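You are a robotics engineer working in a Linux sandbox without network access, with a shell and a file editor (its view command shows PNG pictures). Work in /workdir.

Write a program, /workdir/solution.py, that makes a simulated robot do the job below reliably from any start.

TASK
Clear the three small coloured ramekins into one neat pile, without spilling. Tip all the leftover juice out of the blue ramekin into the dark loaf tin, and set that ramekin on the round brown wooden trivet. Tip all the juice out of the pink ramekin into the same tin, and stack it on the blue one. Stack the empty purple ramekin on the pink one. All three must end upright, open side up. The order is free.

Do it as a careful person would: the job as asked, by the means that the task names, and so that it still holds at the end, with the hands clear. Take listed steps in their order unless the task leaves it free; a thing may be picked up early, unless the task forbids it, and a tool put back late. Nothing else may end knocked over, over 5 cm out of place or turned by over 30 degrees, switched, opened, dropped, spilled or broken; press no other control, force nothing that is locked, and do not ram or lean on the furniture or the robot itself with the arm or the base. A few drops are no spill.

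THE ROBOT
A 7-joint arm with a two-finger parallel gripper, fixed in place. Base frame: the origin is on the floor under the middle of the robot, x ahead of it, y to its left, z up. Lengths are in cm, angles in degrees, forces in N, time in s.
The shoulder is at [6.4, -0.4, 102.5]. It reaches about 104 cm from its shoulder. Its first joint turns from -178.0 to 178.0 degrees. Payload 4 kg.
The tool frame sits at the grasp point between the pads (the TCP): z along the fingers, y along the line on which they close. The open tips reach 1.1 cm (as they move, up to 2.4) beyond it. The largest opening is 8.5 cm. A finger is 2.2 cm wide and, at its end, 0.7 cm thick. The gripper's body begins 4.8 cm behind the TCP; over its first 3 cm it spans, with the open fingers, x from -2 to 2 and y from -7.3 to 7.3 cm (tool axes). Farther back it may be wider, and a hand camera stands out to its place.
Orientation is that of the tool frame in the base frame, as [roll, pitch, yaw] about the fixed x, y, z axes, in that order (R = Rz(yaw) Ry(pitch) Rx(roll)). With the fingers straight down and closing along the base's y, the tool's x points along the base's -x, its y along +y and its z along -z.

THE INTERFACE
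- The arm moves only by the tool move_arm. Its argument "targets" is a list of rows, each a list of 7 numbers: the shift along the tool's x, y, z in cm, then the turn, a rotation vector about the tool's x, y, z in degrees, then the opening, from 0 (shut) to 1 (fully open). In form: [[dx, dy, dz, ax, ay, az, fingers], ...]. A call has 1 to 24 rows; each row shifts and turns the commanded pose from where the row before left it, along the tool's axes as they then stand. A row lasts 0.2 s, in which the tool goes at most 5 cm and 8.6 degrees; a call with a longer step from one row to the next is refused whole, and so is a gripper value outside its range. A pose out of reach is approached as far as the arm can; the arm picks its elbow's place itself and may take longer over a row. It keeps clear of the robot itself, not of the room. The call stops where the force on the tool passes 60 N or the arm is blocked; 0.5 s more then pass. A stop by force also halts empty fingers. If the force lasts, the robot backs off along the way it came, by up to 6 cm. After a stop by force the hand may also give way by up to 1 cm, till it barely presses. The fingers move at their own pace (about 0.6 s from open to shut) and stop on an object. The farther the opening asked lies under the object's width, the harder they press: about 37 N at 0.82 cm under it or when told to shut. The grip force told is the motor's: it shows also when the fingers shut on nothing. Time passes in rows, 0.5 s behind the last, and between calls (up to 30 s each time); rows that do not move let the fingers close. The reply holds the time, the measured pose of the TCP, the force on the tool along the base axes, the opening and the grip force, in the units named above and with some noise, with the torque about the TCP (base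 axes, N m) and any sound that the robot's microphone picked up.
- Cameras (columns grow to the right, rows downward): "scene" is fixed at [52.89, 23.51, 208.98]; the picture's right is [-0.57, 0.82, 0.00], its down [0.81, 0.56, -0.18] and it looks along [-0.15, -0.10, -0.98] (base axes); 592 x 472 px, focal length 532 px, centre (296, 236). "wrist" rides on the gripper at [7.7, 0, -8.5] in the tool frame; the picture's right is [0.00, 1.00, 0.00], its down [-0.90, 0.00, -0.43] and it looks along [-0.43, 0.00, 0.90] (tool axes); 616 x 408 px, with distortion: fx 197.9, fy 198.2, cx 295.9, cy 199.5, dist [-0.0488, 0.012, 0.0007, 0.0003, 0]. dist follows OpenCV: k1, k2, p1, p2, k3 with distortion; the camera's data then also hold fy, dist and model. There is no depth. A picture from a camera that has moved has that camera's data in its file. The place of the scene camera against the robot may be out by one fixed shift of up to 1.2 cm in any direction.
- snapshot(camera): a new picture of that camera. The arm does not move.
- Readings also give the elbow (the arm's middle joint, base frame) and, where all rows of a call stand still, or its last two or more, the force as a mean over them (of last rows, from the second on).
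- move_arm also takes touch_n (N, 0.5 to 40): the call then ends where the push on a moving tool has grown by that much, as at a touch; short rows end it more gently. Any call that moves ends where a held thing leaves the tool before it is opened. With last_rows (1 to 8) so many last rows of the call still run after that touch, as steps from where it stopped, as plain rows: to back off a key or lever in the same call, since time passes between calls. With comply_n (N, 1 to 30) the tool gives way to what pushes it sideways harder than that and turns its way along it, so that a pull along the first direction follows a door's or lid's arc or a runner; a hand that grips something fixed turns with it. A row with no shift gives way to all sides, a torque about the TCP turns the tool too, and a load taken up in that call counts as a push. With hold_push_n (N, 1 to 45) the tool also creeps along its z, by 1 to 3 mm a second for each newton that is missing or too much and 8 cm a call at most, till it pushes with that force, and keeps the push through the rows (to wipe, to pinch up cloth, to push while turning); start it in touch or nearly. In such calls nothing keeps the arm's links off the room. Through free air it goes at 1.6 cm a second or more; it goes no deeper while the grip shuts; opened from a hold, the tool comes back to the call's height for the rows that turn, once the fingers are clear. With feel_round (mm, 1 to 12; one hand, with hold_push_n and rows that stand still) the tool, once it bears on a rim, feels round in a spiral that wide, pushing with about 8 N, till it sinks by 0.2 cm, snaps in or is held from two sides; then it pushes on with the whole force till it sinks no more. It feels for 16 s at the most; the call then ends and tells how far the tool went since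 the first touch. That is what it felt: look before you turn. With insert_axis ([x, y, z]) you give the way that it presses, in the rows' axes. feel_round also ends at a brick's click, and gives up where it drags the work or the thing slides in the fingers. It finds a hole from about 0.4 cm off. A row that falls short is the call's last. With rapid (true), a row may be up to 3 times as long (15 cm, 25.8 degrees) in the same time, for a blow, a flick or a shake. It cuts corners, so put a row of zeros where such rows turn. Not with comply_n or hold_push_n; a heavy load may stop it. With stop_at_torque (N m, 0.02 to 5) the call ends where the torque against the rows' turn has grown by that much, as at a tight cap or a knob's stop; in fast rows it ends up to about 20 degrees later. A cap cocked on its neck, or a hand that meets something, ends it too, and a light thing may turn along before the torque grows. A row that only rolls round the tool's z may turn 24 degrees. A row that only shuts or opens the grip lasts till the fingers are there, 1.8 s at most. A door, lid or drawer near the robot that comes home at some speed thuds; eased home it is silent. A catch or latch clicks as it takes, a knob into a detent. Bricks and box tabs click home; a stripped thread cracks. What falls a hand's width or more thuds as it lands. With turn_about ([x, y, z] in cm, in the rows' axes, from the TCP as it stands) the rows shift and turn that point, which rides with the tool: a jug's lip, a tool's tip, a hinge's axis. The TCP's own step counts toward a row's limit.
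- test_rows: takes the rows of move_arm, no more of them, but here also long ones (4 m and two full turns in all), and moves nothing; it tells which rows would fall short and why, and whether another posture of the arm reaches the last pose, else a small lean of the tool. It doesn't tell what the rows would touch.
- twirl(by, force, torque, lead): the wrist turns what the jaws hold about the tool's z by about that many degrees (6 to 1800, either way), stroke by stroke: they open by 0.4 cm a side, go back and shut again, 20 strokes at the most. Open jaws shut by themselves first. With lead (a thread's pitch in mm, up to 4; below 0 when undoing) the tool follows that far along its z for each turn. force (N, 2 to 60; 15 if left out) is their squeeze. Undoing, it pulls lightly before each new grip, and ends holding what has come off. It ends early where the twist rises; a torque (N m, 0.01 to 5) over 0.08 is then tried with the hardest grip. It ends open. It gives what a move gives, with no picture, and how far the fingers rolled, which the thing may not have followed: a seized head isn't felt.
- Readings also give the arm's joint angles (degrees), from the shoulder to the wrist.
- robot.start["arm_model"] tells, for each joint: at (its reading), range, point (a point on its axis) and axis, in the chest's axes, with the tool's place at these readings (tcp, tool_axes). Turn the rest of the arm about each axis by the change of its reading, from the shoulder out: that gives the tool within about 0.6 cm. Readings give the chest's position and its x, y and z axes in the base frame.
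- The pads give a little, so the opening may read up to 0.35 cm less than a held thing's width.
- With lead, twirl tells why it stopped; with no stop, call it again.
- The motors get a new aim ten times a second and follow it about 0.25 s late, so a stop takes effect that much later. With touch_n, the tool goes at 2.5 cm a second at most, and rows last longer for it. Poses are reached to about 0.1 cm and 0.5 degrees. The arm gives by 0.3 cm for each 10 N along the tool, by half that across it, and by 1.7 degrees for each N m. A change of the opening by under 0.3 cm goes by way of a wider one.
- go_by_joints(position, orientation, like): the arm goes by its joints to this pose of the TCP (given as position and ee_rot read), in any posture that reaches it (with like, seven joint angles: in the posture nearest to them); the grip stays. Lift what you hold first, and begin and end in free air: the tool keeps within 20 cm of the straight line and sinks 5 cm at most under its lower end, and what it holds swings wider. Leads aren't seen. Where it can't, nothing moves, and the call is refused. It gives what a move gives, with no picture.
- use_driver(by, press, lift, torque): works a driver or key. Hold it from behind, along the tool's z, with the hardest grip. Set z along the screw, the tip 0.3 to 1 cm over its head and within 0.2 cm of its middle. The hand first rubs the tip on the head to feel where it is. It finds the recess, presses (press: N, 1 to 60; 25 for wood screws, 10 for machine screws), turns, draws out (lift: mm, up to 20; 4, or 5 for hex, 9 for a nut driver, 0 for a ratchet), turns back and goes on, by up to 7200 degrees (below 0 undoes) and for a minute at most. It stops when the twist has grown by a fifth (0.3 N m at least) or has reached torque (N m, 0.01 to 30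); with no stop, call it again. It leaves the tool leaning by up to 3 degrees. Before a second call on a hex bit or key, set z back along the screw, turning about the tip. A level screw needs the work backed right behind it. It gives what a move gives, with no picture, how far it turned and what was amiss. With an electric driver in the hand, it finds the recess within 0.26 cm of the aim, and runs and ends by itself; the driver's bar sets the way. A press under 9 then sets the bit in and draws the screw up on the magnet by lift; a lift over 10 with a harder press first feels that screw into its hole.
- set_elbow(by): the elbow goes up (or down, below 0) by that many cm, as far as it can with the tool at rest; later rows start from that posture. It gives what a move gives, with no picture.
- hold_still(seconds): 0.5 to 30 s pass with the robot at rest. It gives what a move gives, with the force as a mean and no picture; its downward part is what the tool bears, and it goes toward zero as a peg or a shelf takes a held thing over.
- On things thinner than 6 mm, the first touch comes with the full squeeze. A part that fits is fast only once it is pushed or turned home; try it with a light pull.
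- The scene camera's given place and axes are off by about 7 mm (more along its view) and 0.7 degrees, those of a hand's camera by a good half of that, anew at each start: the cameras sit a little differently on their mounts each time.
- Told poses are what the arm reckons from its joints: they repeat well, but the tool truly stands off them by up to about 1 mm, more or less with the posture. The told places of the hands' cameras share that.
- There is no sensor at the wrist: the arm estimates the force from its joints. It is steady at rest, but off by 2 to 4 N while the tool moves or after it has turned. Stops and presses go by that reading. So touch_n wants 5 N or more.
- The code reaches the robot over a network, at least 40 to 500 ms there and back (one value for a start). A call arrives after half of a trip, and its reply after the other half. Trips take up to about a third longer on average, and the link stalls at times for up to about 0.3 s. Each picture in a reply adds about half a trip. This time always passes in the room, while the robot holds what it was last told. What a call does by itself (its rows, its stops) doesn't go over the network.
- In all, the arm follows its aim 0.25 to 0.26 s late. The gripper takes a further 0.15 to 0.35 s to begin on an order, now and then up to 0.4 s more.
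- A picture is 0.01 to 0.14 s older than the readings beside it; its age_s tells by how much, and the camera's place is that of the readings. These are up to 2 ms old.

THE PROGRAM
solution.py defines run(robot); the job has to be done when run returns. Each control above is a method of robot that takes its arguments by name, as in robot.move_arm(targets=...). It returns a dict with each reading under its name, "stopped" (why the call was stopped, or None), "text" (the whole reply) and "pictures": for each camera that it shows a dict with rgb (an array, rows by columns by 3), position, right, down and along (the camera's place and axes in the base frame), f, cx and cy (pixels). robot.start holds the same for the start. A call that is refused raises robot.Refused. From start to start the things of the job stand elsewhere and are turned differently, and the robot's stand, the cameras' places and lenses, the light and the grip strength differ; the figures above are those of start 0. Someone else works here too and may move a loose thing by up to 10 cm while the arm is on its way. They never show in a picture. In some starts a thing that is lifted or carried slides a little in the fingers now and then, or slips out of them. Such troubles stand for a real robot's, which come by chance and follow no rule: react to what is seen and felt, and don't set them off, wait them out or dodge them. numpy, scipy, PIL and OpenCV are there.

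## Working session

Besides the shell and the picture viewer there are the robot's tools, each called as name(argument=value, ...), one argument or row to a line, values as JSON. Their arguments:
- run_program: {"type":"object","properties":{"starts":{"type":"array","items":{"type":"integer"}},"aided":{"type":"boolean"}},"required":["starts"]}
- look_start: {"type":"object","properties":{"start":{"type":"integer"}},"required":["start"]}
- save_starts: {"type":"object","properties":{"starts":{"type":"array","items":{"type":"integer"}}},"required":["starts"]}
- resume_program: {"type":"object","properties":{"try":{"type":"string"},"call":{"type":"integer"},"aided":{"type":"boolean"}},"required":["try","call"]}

Start 0 reads:
time: 0.0
position: [29.49, 23.29, 123.05]
ee_rot: [-180.0, -0.1, 179.9]
wrist_force: [0.0, 0.0, 0.0]
wrist_torque: [0.0, 0.0, 0.0]
opening: 8.53
grip_force: 0.1
joint angles: [47.2, 4.2, 3.1, 68.0, -0.3, 107.8, 135.8]
elbow: [8.49, 1.89, 144.39]
chest position: [0.01, -0.0, 102.48]
chest axes: [[1.0, 0.0, 0.0], [0.0, 1.0, 0.0], [0.0, 0.0, 1.0]]
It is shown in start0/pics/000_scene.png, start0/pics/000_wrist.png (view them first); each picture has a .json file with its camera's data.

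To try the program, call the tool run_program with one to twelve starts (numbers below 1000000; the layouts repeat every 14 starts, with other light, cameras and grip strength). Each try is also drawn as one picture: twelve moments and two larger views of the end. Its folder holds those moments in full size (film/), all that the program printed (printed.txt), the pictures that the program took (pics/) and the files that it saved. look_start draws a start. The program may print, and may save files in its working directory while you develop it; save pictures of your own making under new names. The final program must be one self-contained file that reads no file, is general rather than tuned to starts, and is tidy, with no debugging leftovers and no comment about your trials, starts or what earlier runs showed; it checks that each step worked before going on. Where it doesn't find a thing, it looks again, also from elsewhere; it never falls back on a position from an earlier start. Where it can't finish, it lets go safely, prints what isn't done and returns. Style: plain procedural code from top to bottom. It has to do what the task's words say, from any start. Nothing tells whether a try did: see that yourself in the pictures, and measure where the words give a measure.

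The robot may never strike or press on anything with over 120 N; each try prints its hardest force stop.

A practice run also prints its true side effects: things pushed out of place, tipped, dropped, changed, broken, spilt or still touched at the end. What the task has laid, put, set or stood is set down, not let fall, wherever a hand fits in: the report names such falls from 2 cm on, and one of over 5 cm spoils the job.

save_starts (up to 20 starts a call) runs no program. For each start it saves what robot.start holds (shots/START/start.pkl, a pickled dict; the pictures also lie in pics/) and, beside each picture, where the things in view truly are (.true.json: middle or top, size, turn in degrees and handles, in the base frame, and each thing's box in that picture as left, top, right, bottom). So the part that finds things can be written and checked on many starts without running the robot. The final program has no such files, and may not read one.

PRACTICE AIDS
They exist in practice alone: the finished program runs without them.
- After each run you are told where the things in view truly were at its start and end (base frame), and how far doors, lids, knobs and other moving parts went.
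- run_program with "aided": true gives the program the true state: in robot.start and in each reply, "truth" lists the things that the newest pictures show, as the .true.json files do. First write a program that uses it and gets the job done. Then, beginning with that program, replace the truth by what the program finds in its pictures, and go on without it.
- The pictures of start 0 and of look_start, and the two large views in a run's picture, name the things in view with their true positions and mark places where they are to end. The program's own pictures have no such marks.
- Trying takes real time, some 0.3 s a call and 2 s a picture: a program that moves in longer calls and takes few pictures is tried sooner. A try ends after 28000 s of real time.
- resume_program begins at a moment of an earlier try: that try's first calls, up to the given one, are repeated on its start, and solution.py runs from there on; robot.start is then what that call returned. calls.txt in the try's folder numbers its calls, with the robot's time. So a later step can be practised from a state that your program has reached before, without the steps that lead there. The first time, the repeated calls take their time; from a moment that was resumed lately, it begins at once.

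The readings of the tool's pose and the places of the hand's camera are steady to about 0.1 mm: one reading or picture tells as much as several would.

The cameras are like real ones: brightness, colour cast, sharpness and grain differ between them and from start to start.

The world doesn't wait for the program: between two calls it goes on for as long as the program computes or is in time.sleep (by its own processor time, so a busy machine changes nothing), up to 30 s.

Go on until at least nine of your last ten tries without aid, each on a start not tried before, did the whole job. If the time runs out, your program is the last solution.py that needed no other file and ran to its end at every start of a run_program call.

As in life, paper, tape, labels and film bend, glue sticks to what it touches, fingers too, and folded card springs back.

```bash
cd /workdir; ls -laR . | head -50; cat start0/pics/*.json; nproc; free -g; python3 -c "import cv2, scipy, numpy; print(cv2.__version__, scipy.__version__, numpy.__version__)"
```

```text
.:
total 16
drwxr-xr-x  4 agent agent 4096 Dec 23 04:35 .
drwxr-xr-x 22 root  root  4096 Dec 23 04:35 ..
drwxr-xr-x  2 agent agent 4096 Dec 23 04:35 pics
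drwxr-xr-x  3 agent agent 4096 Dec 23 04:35 start0

./pics:
total 8
drwxr-xr-x 2 agent agent 4096 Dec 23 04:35 .
drwxr-xr-x 4 agent agent 4096 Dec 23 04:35 ..

./start0:
total 12
drwxr-xr-x 3 agent agent 4096 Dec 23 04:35 .
drwxr-xr-x 4 agent agent 4096 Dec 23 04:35 ..
drwxr-xr-x 2 agent agent 4096 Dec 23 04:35 pics

./start0/pics:
total 824
drwxr-xr-x 2 agent agent   4096 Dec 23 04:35 .
drwxr-xr-x 3 agent agent   4096 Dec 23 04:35 ..
-rw-r--r-- 1 agent agent    195 Jan  1  1970 000_scene.json
-rw-r--r-- 1 agent agent 435212 Jan  1  1970 000_scene.png
-rw-r--r-- 1 agent agent    271 Jan  1  1970 000_wrist.json
-rw-r--r-- 1 agent agent 387890 Jan  1  1970 000_wrist.png
{"position": [52.89, 23.51, 208.98], "right": [-0.5656, 0.8247, 0.0], "down": [0.8105, 0.5559, -0.1844], "along": [-0.152, -0.1043, -0.9829], "f": 531.8, "cx": 296.0, "cy": 236.0, "age_s": 0.114}{"position": [21.9, 23.32, 131.61], "right": [0.0008, 1.0, -0.0008], "down": [0.9031, -0.0004, 0.4294], "along": [0.4294, -0.0011, -0.9031], "f": 197.9, "cx": 295.9, "cy": 199.5, "fy": 198.2, "dist": [-0.0488, 0.012, 0.0007, 0.0003, 0], "model": "radial", "age_s": 0.111}2
               total        used        free      shared  buff/cache   available
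Mem:               3           0           3           0           0           3
Swap:              0           0           0
4.12.0 1.16.1 2.3.5
```

View /workdir/start0/pics/000_scene.png

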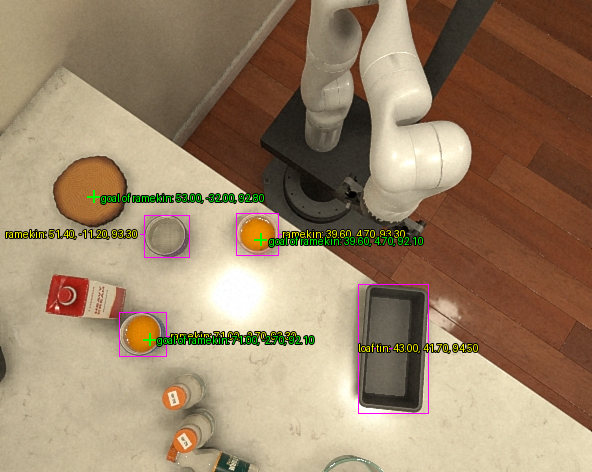

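View /workdir/start0/pics/000_wrist.png

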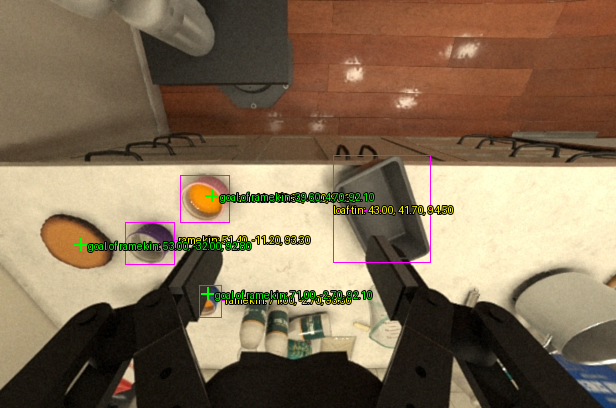

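save_starts(
  starts=[0,1,2,3,4,5,6,7,8,9,10,11,12,13],
)

```text
shots/0: start.pkl, pics/000_scene.true.json, pics/000_wrist.true.json
shots/1: start.pkl, pics/000_scene.true.json, pics/000_wrist.true.json
shots/2: start.pkl, pics/000_scene.true.json, pics/000_wrist.true.json
shots/3: start.pkl, pics/000_scene.true.json, pics/000_wrist.true.json
shots/4: start.pkl, pics/000_scene.true.json, pics/000_wrist.true.json
shots/5: start.pkl, pics/000_scene.true.json, pics/000_wrist.true.json
shots/6: start.pkl, pics/000_scene.true.json, pics/000_wrist.true.json
shots/7: start.pkl, pics/000_scene.true.json, pics/000_wrist.true.json
shots/8: start.pkl, pics/000_scene.true.json, pics/000_wrist.true.json
shots/9: start.pkl, pics/000_scene.true.json, pics/000_wrist.true.json
shots/10: start.pkl, pics/000_scene.true.json, pics/000_wrist.true.json
shots/11: start.pkl, pics/000_scene.true.json, pics/000_wrist.true.json
shots/12: start.pkl, pics/000_scene.true.json, pics/000_wrist.true.json
shots/13: start.pkl, pics/000_scene.true.json, pics/000_wrist.true.json
```

```bash
cd /workdir; ls -R shots/0; cat shots/0/pics/*.true.json; python3 -c "
import pickle
s=pickle.load(open('shots/0/start.pkl','rb'))
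for k,v in s.items():
    if k=='pictures':
        for c,p in v.items():
            print(c,{a:(b if a!='rgb' else b.shape) for a,b in p.items()})
    else: print(k,repr(v))
"
```

```text
shots/0:
pics
start.pkl

shots/0/pics:
000_scene.json
000_scene.png
000_scene.true.json
000_wrist.json
000_wrist.png
000_wrist.true.json
{"time_s": 0.0, "things": [{"name": "ramekin", "centre": [71.0, -2.7, 93.3], "size": [9.0, 8.8, 4.6], "yaw": 6.0, "tilt": 0, "foot_top_z": [91.0, 95.6], "box": [119, 312, 166, 356]}, {"name": "loaf tin", "centre": [43.0, 41.7, 94.5], "size": [25.0, 13.0, 7.0], "yaw": 29.0, "tilt": 0, "foot_top_z": [91.0, 98.0], "box": [358, 284, 428, 413]}, {"name": "wood slice trivet", "top": [53.0, -32.0, 92.8], "size": [12.0, 12.0], "yaw": -90.0}, {"name": "ramekin", "centre": [39.6, 4.7, 93.3], "size": [9.0, 8.8, 4.6], "yaw": 154.0, "tilt": 0, "foot_top_z": [91.0, 95.6], "box": [236, 213, 278, 255]}, {"name": "ramekin", "centre": [51.4, -11.2, 93.3], "size": [9.0, 8.8, 4.6], "yaw": -146.0, "tilt": 0, "foot_top_z": [91.0, 95.6], "box": [144, 215, 189, 257]}]}{"time_s": 0.0, "things": [{"name": "ramekin", "centre": [71.0, -2.7, 93.3], "size": [9.0, 8.8, 4.6], "yaw": 6.0, "tilt": 0, "foot_top_z": [91.0, 95.6], "box": [199, 285, 221, 317]}, {"name": "loaf tin", "centre": [43.0, 41.7, 94.5], "size": [25.0, 13.0, 7.0], "yaw": 29.0, "tilt": 0, "foot_top_z": [91.0, 98.0], "box": [333, 155, 430, 262]}, {"name": "wood slice trivet", "top": [53.0, -32.0, 92.8], "size": [12.0, 12.0], "yaw": -90.0}, {"name": "ramekin", "centre": [39.6, 4.7, 93.3], "size": [9.0, 8.8, 4.6], "yaw": 154.0, "tilt": 0, "foot_top_z": [91.0, 95.6], "box": [180, 175, 229, 222]}, {"name": "ramekin", "centre": [51.4, -11.2, 93.3], "size": [9.0, 8.8, 4.6], "yaw": -146.0, "tilt": 0, "foot_top_z": [91.0,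 95.6], "box": [125, 222, 174, 264]}]}stopped None
text 'time: 0.0\nposition: [29.49, 23.29, 123.05]\nee_rot: [-180.0, -0.1, 179.9]\nwrist_force: [0.0, 0.0, 0.0]\nwrist_torque: [0.0, 0.0, 0.0]\nopening: 8.53\ngrip_force: 0.1\njoint angles: [47.2, 4.2, 3.1, 68.0, -0.3, 107.8, 135.8]\nelbow: [8.49, 1.89, 144.39]\nchest position: [0.01, -0.0, 102.48]\nchest axes: [[1.0, 0.0, 0.0], [0.0, 1.0, 0.0], [0.0, 0.0, 1.0]]'
time 0.0
position [29.49, 23.29, 123.05]
ee_rot [-180.0, -0.1, 179.9]
wrist_force [0.0, 0.0, 0.0]
wrist_torque [0.0, 0.0, 0.0]
opening 8.53
grip_force 0.1
joint angles [47.2, 4.2, 3.1, 68.0, -0.3, 107.8, 135.8]
elbow [8.49, 1.89, 144.39]
chest position [0.01, -0.0, 102.48]
chest axes [[1.0, 0.0, 0.0], [0.0, 1.0, 0.0], [0.0, 0.0, 1.0]]
scene {'position': array([ 52.89,  23.51, 208.98]), 'right': array([-0.5656,  0.8247,  0.    ]), 'down': array([ 0.8105,  0.5559, -0.1844]), 'along': array([-0.152 , -0.1043, -0.9829]), 'f': 531.8, 'cx': 296.0, 'cy': 236.0, 'age_s': 0.114, 'rgb': (472, 592, 3)}
wrist {'position': array([ 21.9 ,  23.32, 131.61]), 'right': array([ 8.e-04,  1.e+00, -8.e-04]), 'down': array([ 9.031e-01, -4.000e-04,  4.294e-01]), 'along': array([ 0.4294, -0.0011, -0.9031]), 'f': 197.9, 'cx': 295.9, 'cy': 199.5, 'fy': 198.2, 'dist': array([-0.0488,  0.012 ,  0.0007,  0.0003,  0.    ]), 'model': 'radial', 'age_s': 0.111, 'rgb': (408, 616, 3)}
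arm_model {'at': [47.21, 4.24, 3.12, 68.03, -0.27, 107.79, 135.76], 'range': [[-175.0, 175.0], [-126.0, 126.0], [-175.0, 175.0], [2.0, 145.0], [-175.0, 175.0], [-117.0, 117.0], [-175.0, 175.0]], 'point': [[6.0, 0.0, -12.84], [6.39, -0.37, 0.0], [7.92, 0.34, 20.98], [8.53, 1.94, 41.96], [22.33, 16.23, 48.31], [29.55, 23.28, 51.53], [29.52, 23.29, 34.79]], 'axis': [[0.0, 0.0, 1.0], [-0.7339, 0.6793, 0.0], [-0.0502, -0.0543, -0.9973], [-0.696, 0.7181, -0.004], [-0.6831, -0.6637, -0.3047], [-0.697, 0.7171, 0.0005], [0.001, 0.0002, 1.0]], 'slides': [False, False, False, False, False, False, False], 'tcp': [29.51, 23.28, 20.58], 'tool_axes': [[-1.0, 0.001, 0.001], [0.001, 1.0, -0.0002], [-0.001, -0.0002, -1.0]]}
```

```bash
cd /workdir; python3 -c "
import pickle,json
import numpy as np, cv2
for i in range(14):
    s=pickle.load(open(f'shots/{i}/start.pkl','rb'))
    print(i,s['position'],s['ee_rot'],s['chest position'],s['joint angles'],s['opening'])
    for c,p in s['pictures'].items():
        print('   ',c,p['position'],p['along'],p['f'],p['rgb'].shape,p.get('dist'))
    t=json.load(open(f'shots/{i}/pics/000_scene.true.json'))
    for th in t['things']:
        print('      ',{k:v for k,v in th.items() if k!='box'})
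"
python3 -c "
import pickle,json
import numpy as np, cv2
for cam in ['scene','wrist']:
  for part in range(3):
    ims=[]
    for i in range(part*6,min(14,part*6+6)):
        s=pickle.load(open(f'/workdir/shots/{i}/start.pkl','rb'))
        im=s['pictures'][cam]['rgb'][:,:,::-1].copy()
        c=np.zeros((520,660,3),np.uint8); c[:im.shape[0],:im.shape[1]]=im[:520,:660]
        cv2.putText(c,str(i),(5,25),0,1,(0,255,0),2)
        ims.append(c)
    while len(ims)<6: ims.append(np.zeros_like(ims[0]))
    cv2.imwrite(f'/workdir/pics/m_{cam}{part}.png',np.vstack([np.hstack(ims[:3]),np.hstack(ims[3:])]))
"
```

```text
0 [29.49, 23.29, 123.05] [-180.0, -0.1, 179.9] [0.01, -0.0, 102.48] [47.2, 4.2, 3.1, 68.0, -0.3, 107.8, 135.8] 8.53
    scene [ 52.89  23.51 208.98] [-0.152  -0.1043 -0.9829] 531.8 (472, 592, 3) None
    wrist [ 21.9   23.32 131.61] [ 0.4294 -0.0011 -0.9031] 197.9 (408, 616, 3) [-0.0488  0.012   0.0007  0.0003  0.    ]
       {'name': 'ramekin', 'centre': [71.0, -2.7, 93.3], 'size': [9.0, 8.8, 4.6], 'yaw': 6.0, 'tilt': 0, 'foot_top_z': [91.0, 95.6]}
       {'name': 'loaf tin', 'centre': [43.0, 41.7, 94.5], 'size': [25.0, 13.0, 7.0], 'yaw': 29.0, 'tilt': 0, 'foot_top_z': [91.0, 98.0]}
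       {'name': 'wood slice trivet', 'top': [53.0, -32.0, 92.8], 'size': [12.0, 12.0], 'yaw': -90.0}
       {'name': 'ramekin', 'centre': [39.6, 4.7, 93.3], 'size': [9.0, 8.8, 4.6], 'yaw': 154.0, 'tilt': 0, 'foot_top_z': [91.0, 95.6]}
       {'name': 'ramekin', 'centre': [51.4, -11.2, 93.3], 'size': [9.0, 8.8, 4.6], 'yaw': -146.0, 'tilt': 0, 'foot_top_z': [91.0, 95.6]}
1 [37.61, -2.1, 123.1] [180.0, 0.1, 179.9] [0.0, -0.02, 102.47] [108.7, -24.5, 72.3, 71.6, 25.6, 113.9, 152.9] 8.51
    scene [ 50.25   2.45 201.32] [-0.0081 -0.0116 -0.9999] 648.4 (472, 592, 3) None
    wrist [ 29.95  -2.14 131.63] [ 4.324e-01 -2.000e-04 -9.017e-01] 197.9 (408, 616, 3) [-0.0488  0.012   0.0007  0.0003  0.    ]
       {'name': 'ramekin', 'centre': [71.0, 0.5, 93.3], 'size': [9.0, 8.8, 4.6], 'yaw': -169.0, 'tilt': 0, 'foot_top_z': [91.0, 95.6]}
       {'name': 'loaf tin', 'centre': [64.0, 20.0, 94.5], 'size': [25.0, 13.0, 7.0], 'yaw': 16.0, 'tilt': 0, 'foot_top_z': [91.0, 98.0]}
       {'name': 'wood slice trivet', 'top': [63.0, -32.0, 92.8], 'size': [12.0, 12.0], 'yaw': -90.0}
       {'name': 'ramekin', 'centre': [52.2, 3.7, 93.3], 'size': [9.0, 8.8, 4.6], 'yaw': -88.0, 'tilt': 0, 'foot_top_z': [91.0, 95.6]}
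       {'name': 'ramekin', 'centre': [57.7, -15.3, 93.3], 'size': [9.0, 8.8, 4.6], 'yaw': 107.0, 'tilt': 0, 'foot_top_z': [91.0, 95.6]}
2 [37.48, -3.15, 123.13] [180.0, -0.1, -179.9] [0.01, -0.02, 102.48] [108.5, -26.1, 70.7, 71.5, 27.3, 115.1, 152.6] 8.52
    scene [ 37.37   5.62 212.99] [ 0.0678  0.0606 -0.9959] 528.9 (472, 592, 3) None
    wrist [ 29.77  -3.03 131.68] [ 4.275e-01  4.000e-04 -9.041e-01] 197.9 (408, 616, 3) [-0.0488  0.012   0.0007  0.0003  0.    ]
       {'name': 'ramekin', 'centre': [63.3, -17.6, 93.3], 'size': [9.0, 8.8, 4.6], 'yaw': 74.0, 'tilt': 0, 'foot_top_z': [91.0, 95.6]}
       {'name': 'loaf tin', 'centre': [45.3, 37.7, 94.5], 'size': [25.0, 13.0, 7.0], 'yaw': 86.0, 'tilt': 0, 'foot_top_z': [91.0, 98.0]}
       {'name': 'wood slice trivet', 'top': [58.0, -37.0, 92.8], 'size': [12.0, 12.0], 'yaw': -90.0}
       {'name': 'ramekin', 'centre': [45.3, 11.6, 93.3], 'size': [9.0, 8.8, 4.6], 'yaw': -37.0, 'tilt': 0, 'foot_top_z': [91.0, 95.6]}
       {'name': 'ramekin', 'centre': [58.3, -1.4, 93.3], 'size': [9.0, 8.8, 4.6], 'yaw': -17.0, 'tilt': 0, 'foot_top_z': [91.0, 95.6]}
       {'name': 'lid', 'centre': [75.3, -18.5, 114.1], 'size': [2.7, 2.7, 1.1], 'yaw': -152.0, 'tilt': 0, 'foot_top_z': [113.5, 114.6]}
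3 [37.7, 2.08, 123.11] [179.9, 0.2, 179.9] [-0.0, 0.01, 102.47] [114.6, -22.5, 74.3, 71.6, 23.6, 112.7, 148.1] 8.52
    scene [ 70.08  -5.77 204.01] [-0.3193  0.0759 -0.9446] 524.2 (472, 592, 3) None
    wrist [ 29.91   1.98 131.63] [ 0.4335  0.0027 -0.9011] 197.9 (408, 616, 3) [-0.0488  0.012   0.0007  0.0003  0.    ]
       {'name': 'ramekin', 'centre': [66.2, -2.6, 93.3], 'size': [9.0, 8.8, 4.6], 'yaw': -167.0, 'tilt': 0, 'foot_top_z': [91.0, 95.6]}
       {'name': 'loaf tin', 'centre': [43.2, 28.9, 94.5], 'size': [25.0, 13.0, 7.0], 'yaw': -35.0, 'tilt': 0, 'foot_top_z': [91.0, 98.0]}
       {'name': 'wood slice trivet', 'top': [53.0, -37.0, 92.8], 'size': [12.0, 12.0], 'yaw': -90.0}
       {'name': 'ramekin', 'centre': [42.1, -6.2, 93.3], 'size': [9.0, 8.8, 4.6], 'yaw': 111.0, 'tilt': 0, 'foot_top_z': [91.0, 95.6]}
       {'name': 'ramekin', 'centre': [44.9, -20.0, 93.3], 'size': [9.0, 8.8, 4.6], 'yaw': -85.0, 'tilt': 0, 'foot_top_z': [91.0, 95.6]}
       {'name': 'lid', 'centre': [70.3, -18.5, 114.1], 'size': [2.7, 2.7, 1.1], 'yaw': -152.0, 'tilt': 0, 'foot_top_z': [113.5, 114.6]}
       {'name': 'orange bottle cap', 'centre': [74.3, 7.3, 108.5], 'size': [4.1, 4.1, 1.8], 'yaw': 178.0, 'tilt': 0, 'foot_top_z': [107.6, 109.4]}
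       {'name': 'cream carton', 'centre': [70.3, -18.5, 102.6], 'size': [6.9, 6.9, 23.3], 'yaw': -152.0, 'tilt': 0, 'foot_top_z': [91.0, 114.3]}
       {'name': 'small milk bottle', 'centre': [74.3, 7.3, 100.0], 'size': [6.3, 6.2, 18.0], 'yaw': 178.0, 'tilt': 0, 'foot_top_z': [91.0, 109.0]}
4 [34.77, -14.32, 123.13] [-179.9, 0.0, -179.7] [-0.0, -0.01, 102.49] [-2.1, 2.5, 26.6, 70.1, -1.1, 107.7, -151.5] 8.51
    scene [ 59.75  -4.17 204.39] [ 0.0012  0.1815 -0.9834] 414.2 (472, 592, 3) None
    wrist [ 27.19 -14.39 131.66] [ 4.310e-01  6.000e-04 -9.024e-01] 197.9 (408, 616, 3) [-0.0488  0.012   0.0007  0.0003  0.    ]
       {'name': 'ramekin', 'centre': [69.4, -7.1, 93.3], 'size': [9.0, 8.8, 4.6], 'yaw': -86.0, 'tilt': 0, 'foot_top_z': [91.0, 95.6]}
       {'name': 'loaf tin', 'centre': [66.0, 32.7, 94.5], 'size': [25.0, 13.0, 7.0], 'yaw': 162.0, 'tilt': 0, 'foot_top_z': [91.0, 98.0]}
       {'name': 'wood slice trivet', 'top': [63.0, -27.0, 92.8], 'size': [12.0, 12.0], 'yaw': -90.0}
       {'name': 'ramekin', 'centre': [47.9, 9.6, 93.3], 'size': [9.0, 8.8, 4.6], 'yaw': -154.0, 'tilt': 0, 'foot_top_z': [91.0, 95.6]}
       {'name': 'ramekin', 'centre': [52.6, -7.9, 93.3], 'size': [9.0, 8.8, 4.6], 'yaw': 174.0, 'tilt': 0, 'foot_top_z': [91.0, 95.6]}
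       {'name': 'wood slice trivet', 'centre': [63.0, -27.0, 91.9], 'size': [16.2, 16.2, 1.8], 'yaw': -90.0, 'tilt': 0, 'foot_top_z': [91.0, 92.8]}
5 [36.27, 10.06, 123.19] [-179.9, 0.2, 179.9] [0.0, -0.0, 102.49] [124.1, -14.3, 83.9, 71.2, 15.3, 109.6, 144.7] 8.52
    scene [ 65.16   5.69 202.09] [-0.2415  0.0103 -0.9703] 648.4 (472, 592, 3) None
    wrist [ 28.43  10.04 131.72] [ 0.4334 -0.0021 -0.9012] 197.9 (408, 616, 3) [-0.0488  0.012   0.0007  0.0003  0.    ]
       {'name': 'ramekin', 'centre': [60.4, 7.6, 93.3], 'size': [9.0, 8.8, 4.6], 'yaw': 60.0, 'tilt': 0, 'foot_top_z': [91.0, 95.6]}
       {'name': 'loaf tin', 'centre': [52.5, 30.7, 94.5], 'size': [25.0, 13.0, 7.0], 'yaw': 39.0, 'tilt': 0, 'foot_top_z': [91.0, 98.0]}
       {'name': 'wood slice trivet', 'top': [53.0, -27.0, 92.8], 'size': [12.0, 12.0], 'yaw': -90.0}
       {'name': 'ramekin', 'centre': [47.1, 3.3, 93.3], 'size': [9.0, 8.8, 4.6], 'yaw': -107.0, 'tilt': 0, 'foot_top_z': [91.0, 95.6]}
       {'name': 'ramekin', 'centre': [55.8, -10.0, 93.3], 'size': [9.0, 8.8, 4.6], 'yaw': -115.0, 'tilt': 0, 'foot_top_z': [91.0, 95.6]}
       {'name': 'lid', 'centre': [70.3, -8.5, 114.1], 'size': [2.7, 2.7, 1.1], 'yaw': -152.0, 'tilt': 0, 'foot_top_z': [113.5, 114.6]}
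       {'name': 'orange bottle cap', 'centre': [74.3, 17.3, 108.5], 'size': [4.1, 4.1, 1.8], 'yaw': 178.0, 'tilt': 0, 'foot_top_z': [107.6, 109.4]}
       {'name': 'cream carton', 'centre': [70.3, -8.5, 102.6], 'size': [6.9, 6.9, 23.3], 'yaw': -152.0, 'tilt': 0, 'foot_top_z': [91.0, 114.3]}
6 [34.76, 30.1, 123.1] [-180.0, 0.0, 180.0] [-0.01, 0.01, 102.49] [45.9, 17.0, -0.3, 51.9, 0.1, 111.1, 133.8] 8.52
    scene [ 51.91   2.95 202.25] [-0.0348  0.0043 -0.9994] 632.4 (472, 592, 3) None
    wrist [ 26.99  30.   131.63] [ 4.309e-01  1.000e-04 -9.024e-01] 197.9 (408, 616, 3) [-0.0488  0.012   0.0007  0.0003  0.    ]
       {'name': 'ramekin', 'centre': [68.2, -1.5, 93.3], 'size': [9.0, 8.8, 4.6], 'yaw': 177.0, 'tilt': 0, 'foot_top_z': [91.0, 95.6]}
       {'name': 'loaf tin', 'centre': [52.7, 17.5, 94.5], 'size': [25.0, 13.0, 7.0], 'yaw': -13.0, 'tilt': 0, 'foot_top_z': [91.0, 98.0]}
       {'name': 'wood slice trivet', 'top': [63.0, -32.0, 92.8], 'size': [12.0, 12.0], 'yaw': -90.0}
       {'name': 'ramekin', 'centre': [51.7, 0.4, 93.3], 'size': [9.0, 8.8, 4.6], 'yaw': -151.0, 'tilt': 0, 'foot_top_z': [91.0, 95.6]}
       {'name': 'ramekin', 'centre': [68.4, -15.5, 93.3], 'size': [9.0, 8.8, 4.6], 'yaw': 63.0, 'tilt': 0, 'foot_top_z': [91.0, 95.6]}
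7 [36.48, -28.01, 123.11] [-180.0, 0.0, -180.0] [0.0, 0.01, 102.49] [-43.3, 16.6, -0.8, 52.4, 0.2, 111.0, -137.5] 8.51
    scene [ 79.73   6.32 197.27] [-0.3608 -0.0698 -0.93  ] 586.0 (472, 592, 3) None
    wrist [ 28.85 -27.9  131.66] [ 4.308e-01  1.000e-04 -9.024e-01] 197.9 (408, 616, 3) [-0.0488  0.012   0.0007  0.0003  0.    ]
       {'name': 'ramekin', 'centre': [70.4, -4.9, 93.3], 'size': [9.0, 8.8, 4.6], 'yaw': 166.0, 'tilt': 0, 'foot_top_z': [91.0, 95.6]}
       {'name': 'loaf tin', 'centre': [44.9, 21.7, 94.5], 'size': [25.0, 13.0, 7.0], 'yaw': 161.0, 'tilt': 0, 'foot_top_z': [91.0, 98.0]}
       {'name': 'wood slice trivet', 'top': [53.0, -37.0, 92.8], 'size': [12.0, 12.0], 'yaw': -90.0}
       {'name': 'ramekin', 'centre': [43.5, -14.6, 93.3], 'size': [9.0, 8.8, 4.6], 'yaw': 9.0, 'tilt': 0, 'foot_top_z': [91.0, 95.6]}
       {'name': 'ramekin', 'centre': [38.2, -33.9, 93.3], 'size': [9.0, 8.8, 4.6], 'yaw': -105.0, 'tilt': 0, 'foot_top_z': [91.0, 95.6]}
       {'name': 'lid', 'centre': [70.3, -18.5, 114.1], 'size': [2.7, 2.7, 1.1], 'yaw': -152.0, 'tilt': 0, 'foot_top_z': [113.5, 114.6]}
       {'name': 'wood slice trivet', 'centre': [53.0, -37.0, 91.9], 'size': [16.2, 16.2, 1.8], 'yaw': -90.0, 'tilt': 0, 'foot_top_z': [91.0, 92.8]}
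       {'name': 'cream carton', 'centre': [70.3, -18.5, 102.6], 'size': [6.9, 6.9, 23.3], 'yaw': -152.0, 'tilt': 0, 'foot_top_z': [91.0, 114.3]}
8 [36.91, 7.6, 123.11] [179.9, 0.1, 179.9] [-0.01, -0.01, 102.47] [118.5, -13.8, 84.0, 71.5, 14.5, 109.2, 150.1] 8.52
    scene [ 52.18  12.69 201.47] [-0.0922 -0.0221 -0.9955] 569.0 (472, 592, 3) None
    wrist [ 29.21   7.7  131.63] [ 4.316e-01  8.000e-04 -9.020e-01] 197.9 (408, 616, 3) [-0.0488  0.012   0.0007  0.0003  0.    ]
       {'name': 'ramekin', 'centre': [54.1, 9.4, 93.3], 'size': [9.0, 8.8, 4.6], 'yaw': -23.0, 'tilt': 0, 'foot_top_z': [91.0, 95.6]}
       {'name': 'loaf tin', 'centre': [50.1, 27.1, 94.5], 'size': [25.0, 13.0, 7.0], 'yaw': -167.0, 'tilt': 0, 'foot_top_z': [91.0, 98.0]}
       {'name': 'wood slice trivet', 'top': [53.0, -27.0, 92.8], 'size': [12.0, 12.0], 'yaw': -90.0}
       {'name': 'ramekin', 'centre': [42.9, -5.5, 93.3], 'size': [9.0, 8.8, 4.6], 'yaw': -165.0, 'tilt': 0, 'foot_top_z': [91.0, 95.6]}
       {'name': 'ramekin', 'centre': [58.5, -5.2, 93.3], 'size': [9.0, 8.8, 4.6], 'yaw': 82.0, 'tilt': 0, 'foot_top_z': [91.0, 95.6]}
       {'name': 'lid', 'centre': [70.3, -8.5, 114.1], 'size': [2.7, 2.7, 1.1], 'yaw': -152.0, 'tilt': 0, 'foot_top_z': [113.5, 114.6]}
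       {'name': 'orange bottle cap', 'centre': [74.3, 17.3, 108.5], 'size': [4.1, 4.1, 1.8], 'yaw': 178.0, 'tilt': 0, 'foot_top_z': [107.6, 109.4]}
       {'name': 'cream carton', 'centre': [70.3, -8.5, 102.6], 'size': [6.9, 6.9, 23.3], 'yaw': -152.0, 'tilt': 0, 'foot_top_z': [91.0, 114.3]}
9 [38.49, 25.11, 123.06] [180.0, -0.2, -180.0] [-0.01, -0.01, 102.49] [36.2, 16.2, -2.0, 53.0, 0.5, 110.8, 142.1] 8.51
    scene [ 31.39 -29.92 196.15] [ 0.1667  0.348  -0.9225] 525.7 (472, 592, 3) None
    wrist [ 30.78  25.06 131.62] [ 4.270e-01  2.000e-04 -9.042e-01] 197.9 (408, 616, 3) [-0.0488  0.012   0.0007  0.0003  0.    ]
       {'name': 'ramekin', 'centre': [73.2, 0.2, 93.3], 'size': [9.0, 8.8, 4.6], 'yaw': 93.0, 'tilt': 0, 'foot_top_z': [91.0, 95.6]}
       {'name': 'loaf tin', 'centre': [43.8, 25.0, 94.5], 'size': [25.0, 13.0, 7.0], 'yaw': -153.0, 'tilt': 0, 'foot_top_z': [91.0, 98.0]}
       {'name': 'wood slice trivet', 'top': [53.0, -32.0, 92.8], 'size': [12.0, 12.0], 'yaw': -90.0}
       {'name': 'ramekin', 'centre': [47.4, 6.3, 93.3], 'size': [9.0, 8.8, 4.6], 'yaw': 90.0, 'tilt': 0, 'foot_top_z': [91.0, 95.6]}
       {'name': 'ramekin', 'centre': [40.7, -17.1, 93.3], 'size': [9.0, 8.8, 4.6], 'yaw': -92.0, 'tilt': 0, 'foot_top_z': [91.0, 95.6]}
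       {'name': 'orange bottle cap', 'centre': [74.3, 12.3, 108.5], 'size': [4.1, 4.1, 1.8], 'yaw': 178.0, 'tilt': 0, 'foot_top_z': [107.6, 109.4]}
       {'name': 'orange bottle cap', 'centre': [79.0, 18.3, 108.5], 'size': [4.1, 4.1, 1.8], 'yaw': -128.0, 'tilt': 0, 'foot_top_z': [107.6, 109.4]}
10 [29.38, 23.38, 123.15] [-180.0, 0.0, 180.0] [-0.0, -0.01, 102.5] [44.7, 4.3, -0.1, 67.8, 0.0, 107.9, 135.2] 8.53
    scene [ 34.36  25.65 203.56] [ 0.0469 -0.2121 -0.9761] 550.7 (472, 592, 3) None
    wrist [ 21.65  23.35 131.69] [ 4.289e-01 -7.000e-04 -9.033e-01] 197.9 (408, 616, 3) [-0.0488  0.012   0.0007  0.0003  0.    ]
       {'name': 'ramekin', 'centre': [59.4, 4.7, 93.3], 'size': [9.0, 8.8, 4.6], 'yaw': 31.0, 'tilt': 0, 'foot_top_z': [91.0, 95.6]}
       {'name': 'loaf tin', 'centre': [47.9, 31.5, 94.5], 'size': [25.0, 13.0, 7.0], 'yaw': 3.0, 'tilt': 0, 'foot_top_z': [91.0, 98.0]}
       {'name': 'wood slice trivet', 'top': [58.0, -32.0, 92.8], 'size': [12.0, 12.0], 'yaw': -90.0}
       {'name': 'ramekin', 'centre': [43.1, 2.0, 93.3], 'size': [9.0, 8.8, 4.6], 'yaw': 46.0, 'tilt': 0, 'foot_top_z': [91.0, 95.6]}
       {'name': 'ramekin', 'centre': [57.4, -10.8, 93.3], 'size': [9.0, 8.8, 4.6], 'yaw': 131.0, 'tilt': 0, 'foot_top_z': [91.0, 95.6]}
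11 [37.41, 3.79, 123.1] [-180.0, 0.0, -180.0] [-0.01, -0.01, 102.49] [110.1, -12.3, 84.9, 71.7, 13.0, 108.9, 159.0] 8.52
    scene [ 71.25  -2.98 198.27] [-0.3128  0.125  -0.9415] 501.1 (472, 592, 3) None
    wrist [ 29.8    3.9  131.64] [ 4.313e-01 -2.000e-04 -9.022e-01] 197.9 (408, 616, 3) [-0.0488  0.012   0.0007  0.0003  0.    ]
       {'name': 'ramekin', 'centre': [70.6, 7.1, 93.3], 'size': [9.0, 8.8, 4.6], 'yaw': -11.0, 'tilt': 0, 'foot_top_z': [91.0, 95.6]}
       {'name': 'loaf tin', 'centre': [48.4, 30.6, 94.5], 'size': [25.0, 13.0, 7.0], 'yaw': 171.0, 'tilt': 0, 'foot_top_z': [91.0, 98.0]}
       {'name': 'wood slice trivet', 'top': [53.0, -27.0, 92.8], 'size': [12.0, 12.0], 'yaw': -90.0}
       {'name': 'ramekin', 'centre': [58.4, -11.0, 93.3], 'size': [9.0, 8.8, 4.6], 'yaw': -166.0, 'tilt': 0, 'foot_top_z': [91.0, 95.6]}
       {'name': 'ramekin', 'centre': [44.3, -5.9, 93.3], 'size': [9.0, 8.8, 4.6], 'yaw': -18.0, 'tilt': 0, 'foot_top_z': [91.0, 95.6]}
       {'name': 'lid', 'centre': [70.3, -8.5, 114.1], 'size': [2.7, 2.7, 1.1], 'yaw': -152.0, 'tilt': 0, 'foot_top_z': [113.5, 114.6]}
       {'name': 'cream carton', 'centre': [70.3, -8.5, 102.6], 'size': [6.9, 6.9, 23.3], 'yaw': -152.0, 'tilt': 0, 'foot_top_z': [91.0, 114.3]}
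       {'name': 'orange bottle cap', 'centre': [74.3, 17.3, 108.5], 'size': [4.1, 4.1, 1.8], 'yaw': 178.0, 'tilt': 0, 'foot_top_z': [107.6, 109.4]}
12 [35.76, 11.92, 123.05] [-180.0, 0.0, 179.8] [0.01, -0.01, 102.47] [16.0, 3.0, -6.2, 69.4, 0.4, 107.6, 157.8] 8.53
    scene [ 57.45   6.89 206.23] [-0.1581 -0.0498 -0.9862] 608.5 (472, 592, 3) None
    wrist [ 28.19  11.96 131.62] [ 0.4295 -0.0018 -0.9031] 197.9 (408, 616, 3) [-0.0488  0.012   0.0007  0.0003  0.    ]
       {'name': 'ramekin', 'centre': [61.0, 4.1, 93.3], 'size': [9.0, 8.8, 4.6], 'yaw': 160.0, 'tilt': 0, 'foot_top_z': [91.0, 95.6]}
       {'name': 'loaf tin', 'centre': [55.9, 28.0, 94.5], 'size': [25.0, 13.0, 7.0], 'yaw': -101.0, 'tilt': 0, 'foot_top_z': [91.0, 98.0]}
       {'name': 'wood slice trivet', 'top': [58.0, -32.0, 92.8], 'size': [12.0, 12.0], 'yaw': -90.0}
       {'name': 'ramekin', 'centre': [48.5, -15.5, 93.3], 'size': [9.0, 8.8, 4.6], 'yaw': 109.0, 'tilt': 0, 'foot_top_z': [91.0, 95.6]}
       {'name': 'ramekin', 'centre': [60.8, -12.1, 93.3], 'size': [9.0, 8.8, 4.6], 'yaw': -75.0, 'tilt': 0, 'foot_top_z': [91.0, 95.6]}
13 [37.56, 2.2, 123.14] [-180.0, 0.1, 179.9] [-0.01, -0.0, 102.49] [114.7, -22.4, 74.4, 71.6, 23.4, 112.8, 148.0] 8.53
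    scene [ 68.83 -30.48 194.37] [-0.1547  0.3283 -0.9318] 434.1 (472, 592, 3) None
    wrist [ 29.8    2.13 131.66] [ 4.318e-01  5.000e-04 -9.019e-01] 197.9 (408, 616, 3) [-0.0488  0.012   0.0007  0.0003  0.    ]
       {'name': 'ramekin', 'centre': [75.8, 1.3, 93.3], 'size': [9.0, 8.8, 4.6], 'yaw': 32.0, 'tilt': 0, 'foot_top_z': [91.0, 95.6]}
       {'name': 'loaf tin', 'centre': [54.6, 18.7, 94.5], 'size': [25.0, 13.0, 7.0], 'yaw': -90.0, 'tilt': 0, 'foot_top_z': [91.0, 98.0]}
       {'name': 'wood slice trivet', 'top': [58.0, -32.0, 92.8], 'size': [12.0, 12.0], 'yaw': -90.0}
       {'name': 'ramekin', 'centre': [53.6, -0.9, 93.3], 'size': [9.0, 8.8, 4.6], 'yaw': 92.0, 'tilt': 0, 'foot_top_z': [91.0, 95.6]}
       {'name': 'ramekin', 'centre': [45.8, -13.2, 93.3], 'size': [9.0, 8.8, 4.6], 'yaw': 58.0, 'tilt': 0, 'foot_top_z': [91.0, 95.6]}
       {'name': 'lid', 'centre': [75.3, -13.5, 114.1], 'size': [2.7, 2.7, 1.1], 'yaw': -152.0, 'tilt': 0, 'foot_top_z': [113.5, 114.6]}
```

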